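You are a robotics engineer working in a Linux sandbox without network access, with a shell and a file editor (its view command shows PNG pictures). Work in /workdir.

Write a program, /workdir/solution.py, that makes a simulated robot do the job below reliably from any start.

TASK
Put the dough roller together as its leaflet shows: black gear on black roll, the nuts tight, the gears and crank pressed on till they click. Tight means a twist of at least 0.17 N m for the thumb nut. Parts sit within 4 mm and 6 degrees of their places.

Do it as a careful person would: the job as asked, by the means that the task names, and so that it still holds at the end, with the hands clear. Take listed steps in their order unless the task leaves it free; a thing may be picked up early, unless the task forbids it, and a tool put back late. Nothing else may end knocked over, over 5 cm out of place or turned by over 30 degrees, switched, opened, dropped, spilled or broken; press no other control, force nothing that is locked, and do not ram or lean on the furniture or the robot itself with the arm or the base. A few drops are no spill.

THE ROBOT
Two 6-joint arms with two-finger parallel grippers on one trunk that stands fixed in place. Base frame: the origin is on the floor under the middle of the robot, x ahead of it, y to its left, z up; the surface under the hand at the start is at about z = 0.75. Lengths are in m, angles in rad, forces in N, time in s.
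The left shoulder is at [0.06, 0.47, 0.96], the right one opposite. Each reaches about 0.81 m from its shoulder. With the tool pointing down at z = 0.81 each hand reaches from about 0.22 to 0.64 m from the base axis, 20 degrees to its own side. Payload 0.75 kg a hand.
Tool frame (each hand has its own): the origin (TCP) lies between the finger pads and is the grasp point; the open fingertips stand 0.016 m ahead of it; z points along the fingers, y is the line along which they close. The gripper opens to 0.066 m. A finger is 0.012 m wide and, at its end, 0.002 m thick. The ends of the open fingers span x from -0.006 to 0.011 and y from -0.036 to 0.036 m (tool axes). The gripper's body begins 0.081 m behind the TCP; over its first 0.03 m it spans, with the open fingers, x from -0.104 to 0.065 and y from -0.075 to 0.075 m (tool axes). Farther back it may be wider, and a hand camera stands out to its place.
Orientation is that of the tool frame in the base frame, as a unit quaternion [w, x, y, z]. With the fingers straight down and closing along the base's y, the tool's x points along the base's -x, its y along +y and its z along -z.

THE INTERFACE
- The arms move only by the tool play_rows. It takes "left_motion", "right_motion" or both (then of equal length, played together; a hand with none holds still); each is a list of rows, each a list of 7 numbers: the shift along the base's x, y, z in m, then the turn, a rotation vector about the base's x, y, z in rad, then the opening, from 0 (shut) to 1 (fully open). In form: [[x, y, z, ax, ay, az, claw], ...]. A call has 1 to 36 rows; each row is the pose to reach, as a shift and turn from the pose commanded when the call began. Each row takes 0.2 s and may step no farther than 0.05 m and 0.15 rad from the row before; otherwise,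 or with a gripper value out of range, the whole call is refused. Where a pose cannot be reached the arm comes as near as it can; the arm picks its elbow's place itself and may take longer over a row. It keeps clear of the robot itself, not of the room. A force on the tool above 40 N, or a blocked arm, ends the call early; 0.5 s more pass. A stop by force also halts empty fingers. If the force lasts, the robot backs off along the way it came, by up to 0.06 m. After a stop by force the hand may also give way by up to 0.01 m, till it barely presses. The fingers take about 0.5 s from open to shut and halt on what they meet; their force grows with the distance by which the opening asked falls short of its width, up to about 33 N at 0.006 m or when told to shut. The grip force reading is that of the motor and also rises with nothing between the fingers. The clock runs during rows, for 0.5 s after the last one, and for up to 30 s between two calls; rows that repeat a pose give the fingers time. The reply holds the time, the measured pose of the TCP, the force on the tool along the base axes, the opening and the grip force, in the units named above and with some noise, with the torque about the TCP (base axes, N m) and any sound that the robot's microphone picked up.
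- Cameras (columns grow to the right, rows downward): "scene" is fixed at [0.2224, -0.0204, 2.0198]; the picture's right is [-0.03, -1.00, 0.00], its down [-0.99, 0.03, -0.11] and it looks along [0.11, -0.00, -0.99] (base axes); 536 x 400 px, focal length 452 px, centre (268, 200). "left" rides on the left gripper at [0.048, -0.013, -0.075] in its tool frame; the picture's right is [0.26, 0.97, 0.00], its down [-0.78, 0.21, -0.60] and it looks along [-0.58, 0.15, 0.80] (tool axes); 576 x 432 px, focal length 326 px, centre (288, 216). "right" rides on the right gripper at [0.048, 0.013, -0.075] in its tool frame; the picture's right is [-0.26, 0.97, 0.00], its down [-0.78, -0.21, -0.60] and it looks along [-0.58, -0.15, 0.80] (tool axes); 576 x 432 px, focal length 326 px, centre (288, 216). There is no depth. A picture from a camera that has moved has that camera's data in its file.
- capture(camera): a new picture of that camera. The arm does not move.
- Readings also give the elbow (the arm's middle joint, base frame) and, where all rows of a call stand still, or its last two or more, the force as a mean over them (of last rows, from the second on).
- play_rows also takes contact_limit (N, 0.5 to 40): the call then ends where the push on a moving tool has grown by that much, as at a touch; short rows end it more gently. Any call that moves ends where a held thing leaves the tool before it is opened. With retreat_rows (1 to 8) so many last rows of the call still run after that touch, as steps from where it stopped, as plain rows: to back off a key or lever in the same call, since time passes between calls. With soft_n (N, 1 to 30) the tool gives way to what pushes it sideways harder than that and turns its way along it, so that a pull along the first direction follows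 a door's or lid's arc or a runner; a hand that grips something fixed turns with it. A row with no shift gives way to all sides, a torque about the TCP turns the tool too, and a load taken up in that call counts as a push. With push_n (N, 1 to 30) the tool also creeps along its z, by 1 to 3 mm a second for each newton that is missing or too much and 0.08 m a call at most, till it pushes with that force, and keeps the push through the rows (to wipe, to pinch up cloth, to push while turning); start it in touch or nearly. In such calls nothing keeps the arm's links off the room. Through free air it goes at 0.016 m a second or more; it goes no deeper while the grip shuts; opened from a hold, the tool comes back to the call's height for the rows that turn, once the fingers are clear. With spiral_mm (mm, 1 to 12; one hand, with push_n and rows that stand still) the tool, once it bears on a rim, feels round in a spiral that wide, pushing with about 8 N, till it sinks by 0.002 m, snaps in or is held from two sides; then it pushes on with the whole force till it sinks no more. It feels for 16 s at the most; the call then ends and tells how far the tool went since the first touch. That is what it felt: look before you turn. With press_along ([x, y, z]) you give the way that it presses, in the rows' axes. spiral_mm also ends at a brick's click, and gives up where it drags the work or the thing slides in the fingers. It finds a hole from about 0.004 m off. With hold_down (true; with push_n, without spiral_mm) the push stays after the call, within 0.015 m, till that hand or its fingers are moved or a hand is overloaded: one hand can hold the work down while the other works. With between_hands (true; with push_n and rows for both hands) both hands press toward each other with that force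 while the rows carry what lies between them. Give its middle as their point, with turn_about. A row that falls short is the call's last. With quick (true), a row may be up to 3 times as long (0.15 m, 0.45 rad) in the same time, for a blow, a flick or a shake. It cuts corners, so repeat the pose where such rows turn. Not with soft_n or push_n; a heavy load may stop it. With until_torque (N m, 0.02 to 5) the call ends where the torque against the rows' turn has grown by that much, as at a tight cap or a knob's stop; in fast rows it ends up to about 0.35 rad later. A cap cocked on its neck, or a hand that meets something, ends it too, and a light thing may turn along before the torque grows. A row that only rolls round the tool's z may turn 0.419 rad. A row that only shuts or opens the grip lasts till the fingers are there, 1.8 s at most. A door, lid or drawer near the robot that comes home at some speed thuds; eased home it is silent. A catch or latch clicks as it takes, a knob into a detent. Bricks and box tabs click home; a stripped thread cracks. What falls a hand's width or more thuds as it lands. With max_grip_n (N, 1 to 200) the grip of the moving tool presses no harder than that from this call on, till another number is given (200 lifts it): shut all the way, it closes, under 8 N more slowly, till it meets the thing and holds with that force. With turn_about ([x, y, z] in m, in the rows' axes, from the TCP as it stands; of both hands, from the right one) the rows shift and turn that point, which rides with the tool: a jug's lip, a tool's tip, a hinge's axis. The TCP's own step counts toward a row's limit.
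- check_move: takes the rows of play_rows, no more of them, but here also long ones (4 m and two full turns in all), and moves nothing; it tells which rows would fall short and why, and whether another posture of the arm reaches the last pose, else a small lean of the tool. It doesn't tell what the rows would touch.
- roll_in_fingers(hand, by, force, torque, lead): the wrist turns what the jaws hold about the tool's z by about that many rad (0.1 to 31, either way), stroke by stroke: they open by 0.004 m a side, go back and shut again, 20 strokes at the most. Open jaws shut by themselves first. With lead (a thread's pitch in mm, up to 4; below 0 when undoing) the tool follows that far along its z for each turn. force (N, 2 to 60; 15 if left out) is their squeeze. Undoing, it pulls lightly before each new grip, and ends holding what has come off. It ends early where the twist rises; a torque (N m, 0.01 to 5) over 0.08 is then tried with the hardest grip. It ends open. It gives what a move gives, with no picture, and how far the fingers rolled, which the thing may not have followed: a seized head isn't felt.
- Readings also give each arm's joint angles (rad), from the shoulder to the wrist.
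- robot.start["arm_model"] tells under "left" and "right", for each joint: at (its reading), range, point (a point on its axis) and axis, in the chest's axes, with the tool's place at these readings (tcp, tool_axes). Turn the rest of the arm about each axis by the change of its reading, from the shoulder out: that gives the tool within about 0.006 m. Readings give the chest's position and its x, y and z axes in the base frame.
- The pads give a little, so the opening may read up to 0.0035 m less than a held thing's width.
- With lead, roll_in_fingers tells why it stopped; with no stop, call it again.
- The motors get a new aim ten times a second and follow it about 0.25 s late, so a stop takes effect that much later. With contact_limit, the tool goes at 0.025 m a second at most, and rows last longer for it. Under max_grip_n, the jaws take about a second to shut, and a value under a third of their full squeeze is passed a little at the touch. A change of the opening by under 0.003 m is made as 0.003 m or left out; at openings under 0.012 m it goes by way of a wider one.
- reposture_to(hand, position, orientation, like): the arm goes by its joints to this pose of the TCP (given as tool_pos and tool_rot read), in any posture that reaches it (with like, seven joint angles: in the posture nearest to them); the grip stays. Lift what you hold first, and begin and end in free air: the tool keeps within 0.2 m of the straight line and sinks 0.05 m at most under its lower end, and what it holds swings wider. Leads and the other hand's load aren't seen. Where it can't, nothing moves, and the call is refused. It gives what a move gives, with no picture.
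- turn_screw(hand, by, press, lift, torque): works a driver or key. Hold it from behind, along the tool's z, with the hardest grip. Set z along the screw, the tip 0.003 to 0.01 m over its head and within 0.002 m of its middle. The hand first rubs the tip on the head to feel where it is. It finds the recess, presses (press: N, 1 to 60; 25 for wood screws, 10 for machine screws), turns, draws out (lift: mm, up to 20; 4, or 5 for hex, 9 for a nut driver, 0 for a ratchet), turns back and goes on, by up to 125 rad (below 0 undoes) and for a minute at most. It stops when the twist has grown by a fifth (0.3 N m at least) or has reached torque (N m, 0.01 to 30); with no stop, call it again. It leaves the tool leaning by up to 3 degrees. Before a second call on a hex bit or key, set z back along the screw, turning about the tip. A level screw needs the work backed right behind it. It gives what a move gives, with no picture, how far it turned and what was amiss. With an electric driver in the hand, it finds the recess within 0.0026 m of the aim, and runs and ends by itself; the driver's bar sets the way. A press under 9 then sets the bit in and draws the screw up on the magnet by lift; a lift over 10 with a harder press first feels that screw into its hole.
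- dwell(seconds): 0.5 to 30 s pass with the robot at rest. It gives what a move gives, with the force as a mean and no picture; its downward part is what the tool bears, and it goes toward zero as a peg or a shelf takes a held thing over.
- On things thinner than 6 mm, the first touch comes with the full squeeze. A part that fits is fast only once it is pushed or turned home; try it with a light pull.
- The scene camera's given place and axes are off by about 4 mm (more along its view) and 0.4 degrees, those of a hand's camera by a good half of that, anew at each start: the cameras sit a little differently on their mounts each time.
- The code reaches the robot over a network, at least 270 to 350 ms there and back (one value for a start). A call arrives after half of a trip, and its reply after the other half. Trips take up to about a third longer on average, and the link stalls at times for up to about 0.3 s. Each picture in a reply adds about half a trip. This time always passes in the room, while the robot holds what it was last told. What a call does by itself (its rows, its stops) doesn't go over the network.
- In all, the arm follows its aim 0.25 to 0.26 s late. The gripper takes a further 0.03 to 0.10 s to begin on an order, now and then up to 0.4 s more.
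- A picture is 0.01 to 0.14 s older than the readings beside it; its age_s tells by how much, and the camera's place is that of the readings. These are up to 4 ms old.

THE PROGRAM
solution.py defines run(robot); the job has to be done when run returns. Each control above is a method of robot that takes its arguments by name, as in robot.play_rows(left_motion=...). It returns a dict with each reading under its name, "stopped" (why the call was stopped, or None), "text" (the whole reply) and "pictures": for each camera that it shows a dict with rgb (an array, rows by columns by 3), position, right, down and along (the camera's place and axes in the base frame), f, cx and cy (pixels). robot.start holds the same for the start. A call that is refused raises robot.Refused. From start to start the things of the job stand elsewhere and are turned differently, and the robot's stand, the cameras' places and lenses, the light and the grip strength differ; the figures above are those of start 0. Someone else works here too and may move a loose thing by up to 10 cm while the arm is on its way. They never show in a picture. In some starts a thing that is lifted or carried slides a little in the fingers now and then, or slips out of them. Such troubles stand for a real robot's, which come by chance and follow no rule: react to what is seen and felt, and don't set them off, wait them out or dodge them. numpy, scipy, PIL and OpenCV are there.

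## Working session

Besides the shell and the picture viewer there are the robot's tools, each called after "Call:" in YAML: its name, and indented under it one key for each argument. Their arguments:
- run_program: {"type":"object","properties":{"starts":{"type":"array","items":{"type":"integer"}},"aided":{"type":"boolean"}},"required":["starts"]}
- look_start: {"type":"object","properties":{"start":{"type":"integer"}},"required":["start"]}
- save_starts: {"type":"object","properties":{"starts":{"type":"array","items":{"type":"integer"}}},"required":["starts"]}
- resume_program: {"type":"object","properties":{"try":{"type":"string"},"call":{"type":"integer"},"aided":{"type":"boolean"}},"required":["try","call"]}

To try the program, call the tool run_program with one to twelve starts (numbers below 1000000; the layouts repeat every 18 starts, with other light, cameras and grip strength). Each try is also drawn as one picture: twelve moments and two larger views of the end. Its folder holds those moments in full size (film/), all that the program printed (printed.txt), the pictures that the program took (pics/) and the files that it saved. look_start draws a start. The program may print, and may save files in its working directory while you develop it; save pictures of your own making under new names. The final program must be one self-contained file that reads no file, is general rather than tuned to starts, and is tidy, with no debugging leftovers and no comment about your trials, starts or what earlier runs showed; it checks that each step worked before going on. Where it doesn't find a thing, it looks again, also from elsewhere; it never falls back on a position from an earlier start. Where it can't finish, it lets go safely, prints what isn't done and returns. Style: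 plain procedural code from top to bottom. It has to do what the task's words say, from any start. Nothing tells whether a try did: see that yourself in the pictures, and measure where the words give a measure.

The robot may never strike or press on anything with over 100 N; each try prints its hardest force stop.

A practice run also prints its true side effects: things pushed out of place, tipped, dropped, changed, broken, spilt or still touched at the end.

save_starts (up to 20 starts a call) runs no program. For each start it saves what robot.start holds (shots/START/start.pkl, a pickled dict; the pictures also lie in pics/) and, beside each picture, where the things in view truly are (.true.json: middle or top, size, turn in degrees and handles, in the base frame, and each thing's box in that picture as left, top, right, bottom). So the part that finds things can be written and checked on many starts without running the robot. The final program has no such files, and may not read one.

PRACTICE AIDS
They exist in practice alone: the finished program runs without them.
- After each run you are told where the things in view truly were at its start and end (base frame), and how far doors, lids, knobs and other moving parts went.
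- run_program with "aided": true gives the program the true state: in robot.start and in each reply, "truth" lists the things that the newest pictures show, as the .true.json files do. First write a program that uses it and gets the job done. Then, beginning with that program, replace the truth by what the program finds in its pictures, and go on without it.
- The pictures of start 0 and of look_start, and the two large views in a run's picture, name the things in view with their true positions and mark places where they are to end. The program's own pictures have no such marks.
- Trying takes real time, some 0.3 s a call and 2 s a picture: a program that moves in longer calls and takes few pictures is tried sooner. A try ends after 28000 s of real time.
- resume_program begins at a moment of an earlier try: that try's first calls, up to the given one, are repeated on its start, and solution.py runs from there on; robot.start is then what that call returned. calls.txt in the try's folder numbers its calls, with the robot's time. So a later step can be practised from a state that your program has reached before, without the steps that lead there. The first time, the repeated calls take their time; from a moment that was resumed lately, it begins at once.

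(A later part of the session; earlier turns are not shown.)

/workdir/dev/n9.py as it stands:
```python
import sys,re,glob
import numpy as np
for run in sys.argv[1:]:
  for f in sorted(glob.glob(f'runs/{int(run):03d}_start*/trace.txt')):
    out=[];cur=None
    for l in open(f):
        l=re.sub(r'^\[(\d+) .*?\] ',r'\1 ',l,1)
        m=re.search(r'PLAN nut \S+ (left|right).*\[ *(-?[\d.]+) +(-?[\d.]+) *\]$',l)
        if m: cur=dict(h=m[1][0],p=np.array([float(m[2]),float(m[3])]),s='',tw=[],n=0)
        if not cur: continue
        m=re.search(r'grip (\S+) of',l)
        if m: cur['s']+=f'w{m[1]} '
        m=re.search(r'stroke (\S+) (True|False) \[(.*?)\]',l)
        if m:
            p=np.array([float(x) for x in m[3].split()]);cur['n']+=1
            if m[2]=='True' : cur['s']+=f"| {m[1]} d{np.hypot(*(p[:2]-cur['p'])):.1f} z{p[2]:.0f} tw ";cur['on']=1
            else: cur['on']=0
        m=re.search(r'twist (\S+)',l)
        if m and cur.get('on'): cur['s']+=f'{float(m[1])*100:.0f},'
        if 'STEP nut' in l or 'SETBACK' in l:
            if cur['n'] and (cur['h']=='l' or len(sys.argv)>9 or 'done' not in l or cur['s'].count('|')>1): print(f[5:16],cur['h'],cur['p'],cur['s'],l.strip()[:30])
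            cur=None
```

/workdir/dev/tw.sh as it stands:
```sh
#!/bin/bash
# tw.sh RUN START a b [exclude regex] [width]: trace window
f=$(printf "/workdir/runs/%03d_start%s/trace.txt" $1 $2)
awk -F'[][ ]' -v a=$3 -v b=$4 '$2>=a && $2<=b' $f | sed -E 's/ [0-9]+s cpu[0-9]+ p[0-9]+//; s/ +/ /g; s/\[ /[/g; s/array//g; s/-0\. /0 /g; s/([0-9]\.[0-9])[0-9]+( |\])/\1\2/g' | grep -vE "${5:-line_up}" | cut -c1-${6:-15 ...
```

```bash
cd /workdir && dev/tw.sh 33 61 395 640 'line_up|held|frame |sight' 200 | cut -c1-230
```

```text
[408] feel (0.1 -0.3 24.7) (-0.6 -0.2 22.6) (-0.6 0.3 21.1) (-0.7 0.2 20.8) R(-0.7 -1.0 21.5) (-1.6 -0.2 22.3) R(-0.7 -0.1 20.8) (-0.6 0.2 20.5) R(-0.6 0.3 21.1) (-0.7 -0.0 20.6)
[409] entry block 3 20.6 seen (1.4 3.1 25.2) of 3.0
[427] feel (-0.6 -2.3 25.1) (-2.4 -2.3 25.4) R(-1.9 -2.3 25.0) (-2.0 -2.3 25.0) R(-1.6 -2.3 24.5) (-1.6 -1.6 24.5) R(-1.6 -2.1 23.9) (-2.5 -1.9 23.8)
[428] entry block 4 23.8 seen (-10.7 -6.0 21.6) of 3.0
[437] second look 0.7 0.7 [356 288] [0.7 0.9] [3.4 1.0 3.2 -6.8 2.4 -0.4] [3.5 0.8 3.2 -7.2 2.4 -0.4] at [407. 87. 870.] up [0.0 0.1 0.9] err [0 2. 1.] tilt 9
[437] SETBACK the block has turned too far in the fingers
[442] down 0.0 [1.0 0.8 6.7]
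[449] inspect block 0.4 at [286. -80. 784.] up [0.0 1. 0 ] err [-1. 3. -1.] tilt 90
[451] inspect block 0.4 at [287. -80. 787.] up [0.0 1. 0 ] err [0 3. 2.] tilt 90
[460] search block 0.2 at [290. -83. 772.] up [0.9 0.3 -0.0] err [3. 0. -13.] tilt 90
[465] inspect block 0.2 at [283. -83. 791.] up [0.0 1. -0.0] err [-4. 0. 6.] tilt 90
[467] inspect block 0.3 at [286. -80. 786.] up [0.0 1. 0 ] err [-1. 3. 1.] tilt 90
[495] search block 0.2 at [267. -89. 770.] up [0.9 0.1 0.0] err [-20. -6. -15.] tilt 90
[499] inspect block 0.3 at [285. -80. 785.] up [0.0 1. 0. ] err [-2. 3. 0.] tilt 90
[501] inspect block 0.4 at [286. -79. 788.] up [0.0 1. 0 ] err [-1. 4. 3.] tilt 90
[501] PLAN block 2.9 right [0. 0. 18.] [0.0 0.5 -0.8] [0.8 -0.0 -0.5 ] [-70.1 0. ]
[510] at grasp [-0.2 0.0 0.0] 
[511] grip 22.7 of 23.0
[544] feel (-0.1 0.5 27.4) (-0.9 0.2 26.9) R(-0.7 0.3 27.0) (-0.7 0.2 26.7) R(-0.7 -1.0 27.2) (-1.1 0.1 26.7) R(-0.4 1.4 26.7) (-1.6 0.7 27.8)
[545] entry block 0 27.6 seen (-3.8 0.1 29.7) of 3.0
[554] second look 0.6 0.6 [331 255] [0.7 0.8] [3.6 -5.4 -2.8 0.3 -0.2 2.3] [3.6 -5.5 -2.9 0.2 -0.2 2.3] at [409. 72. 855.] up [0 0 1.] err [-1. 0 -1.] tilt 0
[581] feel (-0.3 -0.9 25.5) (0.4 -0.4 23.4) (-0.2 -1.1 15.0) (-0.5 -0.9 14.5) R(-0.3 -1.3 10.4) (-0.3 -0.9 6.9) (-0.6 -1.0 3.7) (-0.5 -1.2 2.4) (-0.6 -1.1 -1.1) (-0.5 -0.8 -2.0)
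[582] entry block 1 -2.0 seen (-4.2 -0.1 -1.3) of 3.0
[588] otherwise 0.7 at [413. 88. 828.] up [0 0.0 1. ] err [-1. 5. -1.] tilt 0
[588] seat 0.4 0.4 [376] [-6.3 0.6 -0.7 0.4 0.2 0.2] truth (([-0.1, 0.9, 0 ]), 0, None)
[592] otherwise 0.6 at [413. 86. 830.] up [0.0 0. 1. ] err [-1. 3. 1.] tilt 0
[592] seat 0.5 0.5 [377 452 430] [-4.3 -0.0 0.5 0.1 -0.4 -0.2] truth (([-0.1, 0.9, 0 ]), 0, None)
[592] STEP block NOT DONE
[597] inspect block 0.7 at [413. 84. 829.] up [0 0 1.] err [-1. 1. -0.] tilt 0
[597] PLAN block 0.0 left [0. 0. 18.] [0. 0 -1.] [0 0. -1.] [-70.1 0. ]
[604] at grasp [-0.2 0.3 0.0] 
[605] grip 22.7 of 23.0
[631] feel (-0.5 -1.0 24.8) (0.1 -0.0 20.9) (-0.5 0.0 17.6) (0.0 0.2 15.4) (-0.2 -0.4 9.4) (-0.4 -0.2 7.2) (0.4 0.2 3.5) (0.1 0.0 0.1) (0.1 0.1 0.0)
[632] entry block 0 0.1 seen (-0.2 -0.5 -0.3) of 3.0
[638] seat 0.7 0.7 [405 433] [-0.4 -0.5 -0.2 -0.0 -0.0 0.1 ] truth (([0 , -0.1, 0 ]), 0, None)
[638] STEP block done
```

```bash
cd /workdir && dev/tw.sh 33 61 1535 1730 'line_up|feel|sight' 200 | cut -c1-200 | head -70; python3 dev/a5.py 33; python3 dev/n9.py 33
```

```text
[1551] held 0.5 0.6 [105] 11 [0.2 -0.1 0.6 0.0 0.2 0 ] [1.9 -0.6 0.1 0.2 1.1 0.3] 21.9
[1551] frame 0.3 0.4 [128] [-4.7 5.6 -0.8 -0.0 -0.1 -0.6]
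[1551] entry cover 0 9.6 seen (-0.9 6.0 9.9) of 12.5
[1553] held 0.6 0.5 [111] 1 [0.1 -0.0 0.0 -0.0 0.0 -0.0] [0.1 -3.3 5.8 1.5 1.7 0.3] 21.9
[1553] frame 0.6 0.6 [330] [-0.5 6.1 0.2 0.4 -0.1 -0.0]
[1562] held 0.6 0.6 [111] 1 [0.0 -0.0 0.0 -0.0 0.0 -0.0] [0.0 0.7 0.0 -0.4 0.0 -0.1] 21.9
[1562] frame 0.6 0.6 [473 500] [-0.2 2.1 0.3 -0.1 -0.0 0.0]
[1562] frame 0.6 0.6 [337] [-0.5 6.3 0.4 0.4 -0.1 -0.0]
[1562] second look 0.7 0.7 [468 373] [0.8 0.7] [0.7 -1.2 -4.0 -0.7 0.0 0.3] [0.7 -1.2 -4.1 -0.7 0.0 0.3] at [402. -90. 929.] up [-0.0 -0.0 1. ] err [0. -1. -2.] tilt 1
[1563] held 0.7 0.7 [110] 1 [0.1 -0.0 -0.0 -0.0 0.0 -0.0] [-0.0 0.1 0.0 -0.1 -0.0 -0.1] 21.9
[1563] frame 0.6 0.6 [327] [-0.5 6.2 0.4 0.4 -0.1 -0.0]
[1597] held 0.5 0.6 [106] 11 [0.2 -0.3 0.8 0.0 0.1 0.0] [2.2 -0.8 -0.0 0.4 1.2 0.3 ] 21.9
[1597] frame 0.4 0.4 [129] [-4.6 6.1 -0.4 -0.0 0.0 -0.4]
[1597] entry cover 1 9.4 seen (-1.4 8.2 9.5) of 12.5
[1599] held 0.6 0.5 [110] 1 [-1.3 0.1 0.2 -0.0 -0.5 -0.2 ] [-3.0 -5.7 5.8 3.0 -0.0 -0.3] 21.9
[1599] frame 0.6 0.6 [357] [-0.3 6.1 0.4 0.3 -0.2 -0.0]
[1608] held 0.6 0.5 [110] 1 [-1.1 0.1 0.1 -0.0 -0.6 -0.2] [-2. -4.8 5.9 2.4 0.5 -0.2] 21.9
[1608] frame 0.6 0.4 [436 440] [0.1 1.7 0.3 -0.2 -0.1 0.0]
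[1608] frame 0.6 0.6 [331] [-0.6 6.0 0.3 0.3 -0.1 -0.1]
[1608] second look 0.7 0.7 [493 344] [0.7 0.7] [0.7 -0.9 0.7 -0.8 -0.1 -0.1] [0.7 -0.9 0.7 -0.8 -0.1 -0.1] at [404. -90. 936.] up [0 -0.0 1. ] err [1. -2. -2.] tilt 1
[1609] held 0.6 0.6 [108] 1 [-1.0 0.1 0.0 -0.0 -0.5 -0.2] [-2.1 -4.5 5.9 2.3 0.5 -0.2] 21.9
[1609] frame 0.6 0.6 [332] [-0.5 6.0 0.3 0.3 -0.1 -0.1]
[1613] held 0.6 0.6 [110] 1 [-1.1 0.2 0.0 -0.0 -0.6 -0.2 ] [-2. -3.7 5.9 1.8 0.5 -0.2] 21.9
[1613] frame 0.6 0.6 [318] [-0.1 6.4 0.5 0.4 -0.2 -0.0]
[1642] held 0.6 0.6 [103] 1 [-0.1 0.0 0.2 -0.0 -0.0 -0.0] [-0.3 -0.0 0.2 0.0 -0.1 -0.0] 21.9
[1642] frame 0.3 0.4 [126] [-4.5 5.7 -0.7 -0.1 -0.0 -0.5]
[1642] entry cover 2 10.3 seen (-1.9 6.9 10.7) of 12.5
[1644] held 0.6 0.5 [110] 1 [-1.2 0.1 0.2 -0.0 -0.6 -0.2] [-2.0 -2.7 5.8 1.2 0.5 -0.1] 21.9
[1644] frame 0.6 0.6 [329] [-0.4 6.1 0.2 0.3 -0.1 -0.1 ]
[1677] held 0.6 0.6 [108] 1 [-0.1 0.0 0.2 -0.0 -0.0 -0.0] [-0.3 0.6 0.2 -0.3 -0.1 -0.2 ] 21.9
[1677] frame 0.4 0.4 [112] [-4.9 5.8 0.3 -0.0 0.0 -0.7]
[1677] entry cover 3 10.2 seen (1.1 8.3 9.4) of 12.5
[1679] held 0.6 0.6 [110] 1 [-1.2 0.1 0.2 -0.0 -0.6 -0.2] [-1.8 -5.3 5.9 2.7 0.7 -0.2] 21.9
[1679] frame 0.6 0.6 [349] [-1.4 6.5 0.6 0.4 -0.0 -0.1]
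[1718] held 0.6 0.6 [102] 1 [-0.2 -0.0 0.2 -0.0 -0.0 -0.0] [-0.4 -0.1 0.2 0.0 -0.2 -0.0] 21.9
[1718] frame 0.3 0.4 [116] [-4.1 5.6 -1.1 -0.0 -0.2 -0.4]
[1718] entry cover 4 7.9 seen (-1.7 6.0 8.8) of 12.5
[1720] held 0.6 0.5 [110] 1 [-1.0 0.1 0. -0.0 -0.5 -0.2 ] [-3.5 -5.3 6.0 2.8 -0.2 -0.2] 21.9
[1720] frame 0.6 0.6 [326] [-0.4 6.0 0.3 0.3 -0.1 -0.0]
[1729] held 0.6 0.7 [110] 1 [-1.0 0.1 0.0 -0.0 -0.5 -0.2] [-2.2 1.1 0.0 -0.6 -1.2 -0.5 ] 21.9
[1729] frame 0.6 0.5 [224 500] [0.2 2.2 0.7 -0.0 -0.1 0.1 ]
[1729] frame 0.6 0.7 [315] [-0.6 6.0 0.1 0.3 -0.1 -0.1]
[1729] second look 0.7 0.7 [498 338] [0.7 0.7] [-1.4 0.8 -0.7 0.7 0.3 -0.0] [-1.3 0.9 -0.7 0.7 0.3 -0.0] at [401. -88. 934.] up [0 0. 1.] err [1. -1. -3.] tilt 1
[1730] held 0.7 0.7 [113] 1 [-0.0 0.0 0. 0 -0.0 -0.0] [-0.2 -0.0 0.0 0.0 -0.1 -0.0] 21.9
[1730] frame 0.6 0.6 [327] [-0.6 5.9 0.1 0.3 -0.1 -0.1]
tray 12 rejected 1 seen-joint sd 0.0 big: []
block 31 rejected 6 seen-joint sd 1.8 big: [('33_start55', 511, 0, 2.1, -0.4, 238), ('33_start59', 320, 0, 3.2, 0.6, 251), ('33_start61', 327, 0, 27.4, 24.0, 203), ('33_start61', 365, 1, 9.4, 7.0, 248), ('33_start61', 409, 3, 20.6, 25.2, 67), ('33_start61', 428, 4, 23.8, 21.6, 49), ('33_start61', 545, 0, 27.6, 29.7, 189), ('33_start64', 483, 0, 3.7, -0.7, 245), ('33_start65', 297, 0, 3.0, 0.3, 252), ('33_start72', 357, 0, 3.0, -0.2, 309), ('33_start81', 256, 0, 3.2, 0.6, 281)]
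idler roll 13 rejected 1 seen-joint sd 1.0 big: [('33_start64', 526, 0, -0.2, 2.7, 62)]
drive roll 13 rejected 1 seen-joint sd 0.7 big: [('33_start61', 734, 0, 2.2, -0.1, 98)]
bar 25 rejected 2 seen-joint sd 0.9 big: [('33_start61', 773, 0, 1.2, 3.6, 113), ('33_start84', 430, 0, 4.1, 0.6, 157)]
nut 51 rejected 4 seen-joint sd 0.9 big: [('33_start55', 1020, 0, 4.6, 7.0, 66), ('33_start84', 595, 0, 5.8, 10.4, 424)]
black gear 12 rejected 0 seen-joint sd 0.3 big: []
white gear 13 rejected 1 seen-joint sd 0.6 big: [('33_start61', 1478, 0, 38.9, 41.0, 253)]
cover 19 rejected 0 seen-joint sd 1.3 big: [('33_start61', 1772, 5, 11.9, 7.6, 195)]
crank 12 rejected 0 seen-joint sd 0.6 big: []
guard 14 rejected 3 seen-joint sd 0.4 big: []
chute 13 rejected 1 seen-joint sd 0.0 big: []
[ 4.   4.1  4.2  4.3  4.6  4.8  4.9  5.   5.1  5.2  5.3  5.4  5.4  5.5  5.6  5.6  5.6  5.6  5.6  5.6  5.7  5.8  5.8  5.9  5.9  6.1  6.1  6.3  6.4  6.4  6.5  6.6  6.6  6.6  6.6  6.6  6.7  6.7  6.8
  6.9  7.   7.1  7.1  7.3  7.7  8.1  8.2  9.1 13.5 13.6 14.5]
61 second looks; slid accepted:
033_start61 336 block 0.28 0.54 342 384 [ 2.5  3.1 -1.9 -0.1 -0.3 -4.5] [ 8.1  2.1 -4.1 -0.2  0.1  2.2]
033_start61 374 block 0.3 0.67 276 362 [-2.8  1.5  5.   2.4 -9.3  7.4] [ -6.1 -16.6   8.8 -31.3  -3.    2.4]
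033_start64 1434 guard 0.54 0.6 174 115 [ 1.4 -1.7 -0.4 -0.3 -0.  -0.5] [ 1.6 -2.5 -0.7 -0.4 -0.2 -0.5]
033_start72 1093 white gear 0.37 0.65 145 136 [ 3.  -2.4 -2.1  0.   0.5 -0.7] [ 4.4 -2.3 -2.3 -0.  -4.6 -0.1]
big found:
033_start55 623 drive roll 0.77 0.78 212 221 [-5.2  2.5 -2.  -0.   0.  -0. ]
033_start55 1587 guard 0.74 0.62 180 207 [ -2.1  -3.2   1.3 -10.2   0.7   1.1]
033_start55 1691 chute 0.71 0.72 287 365 319 [ 0.7  5.7 -1.1  4.4  0.   0.1]
033_start56 496 bar 0.64 0.66 288 330 [ 1.   0.6 -3.6  1.1 -4.2 -0.6]
033_start59 1334 chute 0.67 0.67 350 239 300 [-3.4  1.  -3.5 -0.2  3.   1.6]
033_start61 130 tray 0.61 0.6 423 480 442 [ 3.4 -1.5  0.8  0.1 -0.3  0.4]
033_start61 437 block 0.72 0.73 356 288 [ 3.5  1.1  3.2 -6.8  2.4 -0.4]
033_start61 554 block 0.65 0.65 331 255 [ 3.6 -5.4 -2.8  0.3 -0.2  2.4]
033_start61 1214 nut 0.51 0.52 78 80 [ 6.3  0.3 -1.4  0.1  0.9  0. ]
033_start61 1466 white gear 0.68 0.69 122 123 [ 4.7  0.5  0.4 -0.  -0.9 -2.2]
033_start61 1562 cover 0.74 0.74 468 373 [ 0.7 -1.2 -4.1 -0.7  0.   0.3]
033_start64 180 tray 0.67 0.67 434 500 236 [-2.8  1.6  3.3 -0.7  0.   0.1]
033_start64 565 drive roll 0.69 0.68 168 244 [-0.8 -0.5 -3.1 -0.   0.6 -0.2]
033_start67 1690 chute 0.66 0.66 341 292 354 [-1.9  0.7 -3.   0.5  1.1  0.5]
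033_start72 1466 chute 0.61 0.61 126 452 327 [ 1.8  4.2 -2.6  5.2 -0.5 -0.3]
033_start55 l [-70.1 -44.1] w23.8 | 35.5 d2.1 z126 tw 22,28,33, 1143 STEP nut done
033_start55 l [-70.1  44.1] w22.8 | 35.8 d1.2 z125 tw 21,24,31, 1309 STEP nut done
033_start56 l [-70.1  44.1] w23.7 | 38.7 d1.1 z128 tw 23,25,27,28,26,34, 661 STEP nut done
033_start56 l [-70.1 -44.1] w23.7 | 37.2 d0.9 z125 tw 19,19,26,28,35, 979 STEP nut done
033_start57 l [-70.1 -44.1] w22.4 | 39.2 d0.5 z124 tw 20,22,24,30, 946 STEP nut done
033_start57 l [-70.1  44.1] w22.4 | 36.7 d0.7 z127 tw 31, 1153 STEP nut done
033_start58 l [-70.1 -44.1] w22.1 | 36.8 d2.5 z126 tw 25,29,26,30,34, 904 STEP nut done
033_start58 l [-70.1  44.1] w23.8 | 35.9 d1.7 z126 tw 21,23,25,33, 1072 STEP nut done
033_start59 l [-70.1 -44.1] w23.8 | 36.1 d1.0 z125 tw 22,23,24,21,29,29,31, 821 STEP nut done
033_start59 l [-70.1  44.1] w22.2 | 36.3 d0.5 z125 tw 24,24,31, 976 STEP nut done
033_start61 l [-70.1 -44.1] w23.9 | 37.5 d2.7 z126 tw 19,22,27,27,34, 1167 STEP nut done
033_start61 l [-70.1  44.1] w23.8 | 36.0 d3.3 z126 tw 29,33, 1356 STEP nut done
033_start64 l [-70.1 -44.1] w22.5 | 35.2 d3.6 z128 tw 30, 992 STEP nut done
033_start64 l [-70.1  44.1] w22.1 | 35.9 d0.6 z126 tw 32, 1176 STEP nut done
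033_start65 l [-70.1 -44.1] w23.9 | 35.9 d0.9 z124 tw 17,24,25,26,29,30,31, 776 STEP nut done
033_start65 l [-70.1  44.1] w22.3 | 37.3 d0.4 z126 tw 20,21,28,29,30,32, 932 STEP nut done
033_start67 l [-70.1 -44.1] w22.4 | 41.9 d0.4 z129 tw 25,29,29,30,34, 1025 STEP nut done
033_start67 l [-70.1  44.1] w23.8 | 35.2 d1.6 z125 tw 7,14,15,17,20,24,26,18,29,32, 1200 STEP nut done
033_start72 l [-70.1 -44.1] w22.0 | 35.6 d0.8 z125 tw 27,34, 844 STEP nut done
033_start72 l [-70.1  44.1] w22.2 | 39.6 d0.8 z126 tw 29,29,31, 1006 STEP nut done
033_start81 l [-70.1 -44.1] w22.4 | 36.1 d3.4 z125 tw 17,23,26,22,29,32, 788 STEP nut done
033_start81 l [-70.1  44.1] w22.0 | 35.8 d0.3 z127 tw 24,23,28,31, 946 STEP nut done
033_start84 l [-70.1 -44.1] w23.8 | 36.1 d1.1 z126 tw 21,25,19,27,34, 808 STEP nut done
033_start84 l [-70.1  44.1] w22.1 | 36.0 d0.4 z127 tw 15,23,27,29,32, 955 STEP nut done/workdir/dev/n9.py:7: DeprecationWarning: 'count' is passed as positional argument
  l=re.sub(r'^\[(\d+) .*?\] ',r'\1 ',l,1)
```

```bash
cd /workdir && ls && wc -l src/*.py && cat build.sh
```

```text
__pycache__
bak
build.sh
dev
list_truth.py
list_truth2.py
pics
runs
shots
solution.py
src
start0
truth.txt
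   175 src/10_geom.py
    96 src/20_parts.py
   117 src/30_kinematics.py
   335 src/40_vision.py
    79 src/45_calibration.py
   265 src/50_finding.py
   134 src/55_clearance.py
   232 src/60_moving.py
   185 src/65_survey.py
    88 src/70_grasps.py
   174 src/72_planning.py
   201 src/75_handling.py
   159 src/77_pushing.py
   345 src/80_fitting.py
   144 src/85_frame.py
   191 src/90_job.py
  2920 total
#!/bin/bash
# ./build.sh [dev script]  -> solution.py
cd /workdir; if [ -n "$1" ]; then cat src/*.py dev/hooks.py "$@" > solution.py; else cat src/*.py | grep -v '#dev$' > solution.py; fi; python3 -m py_compile solution.py && wc -l solution.py
```

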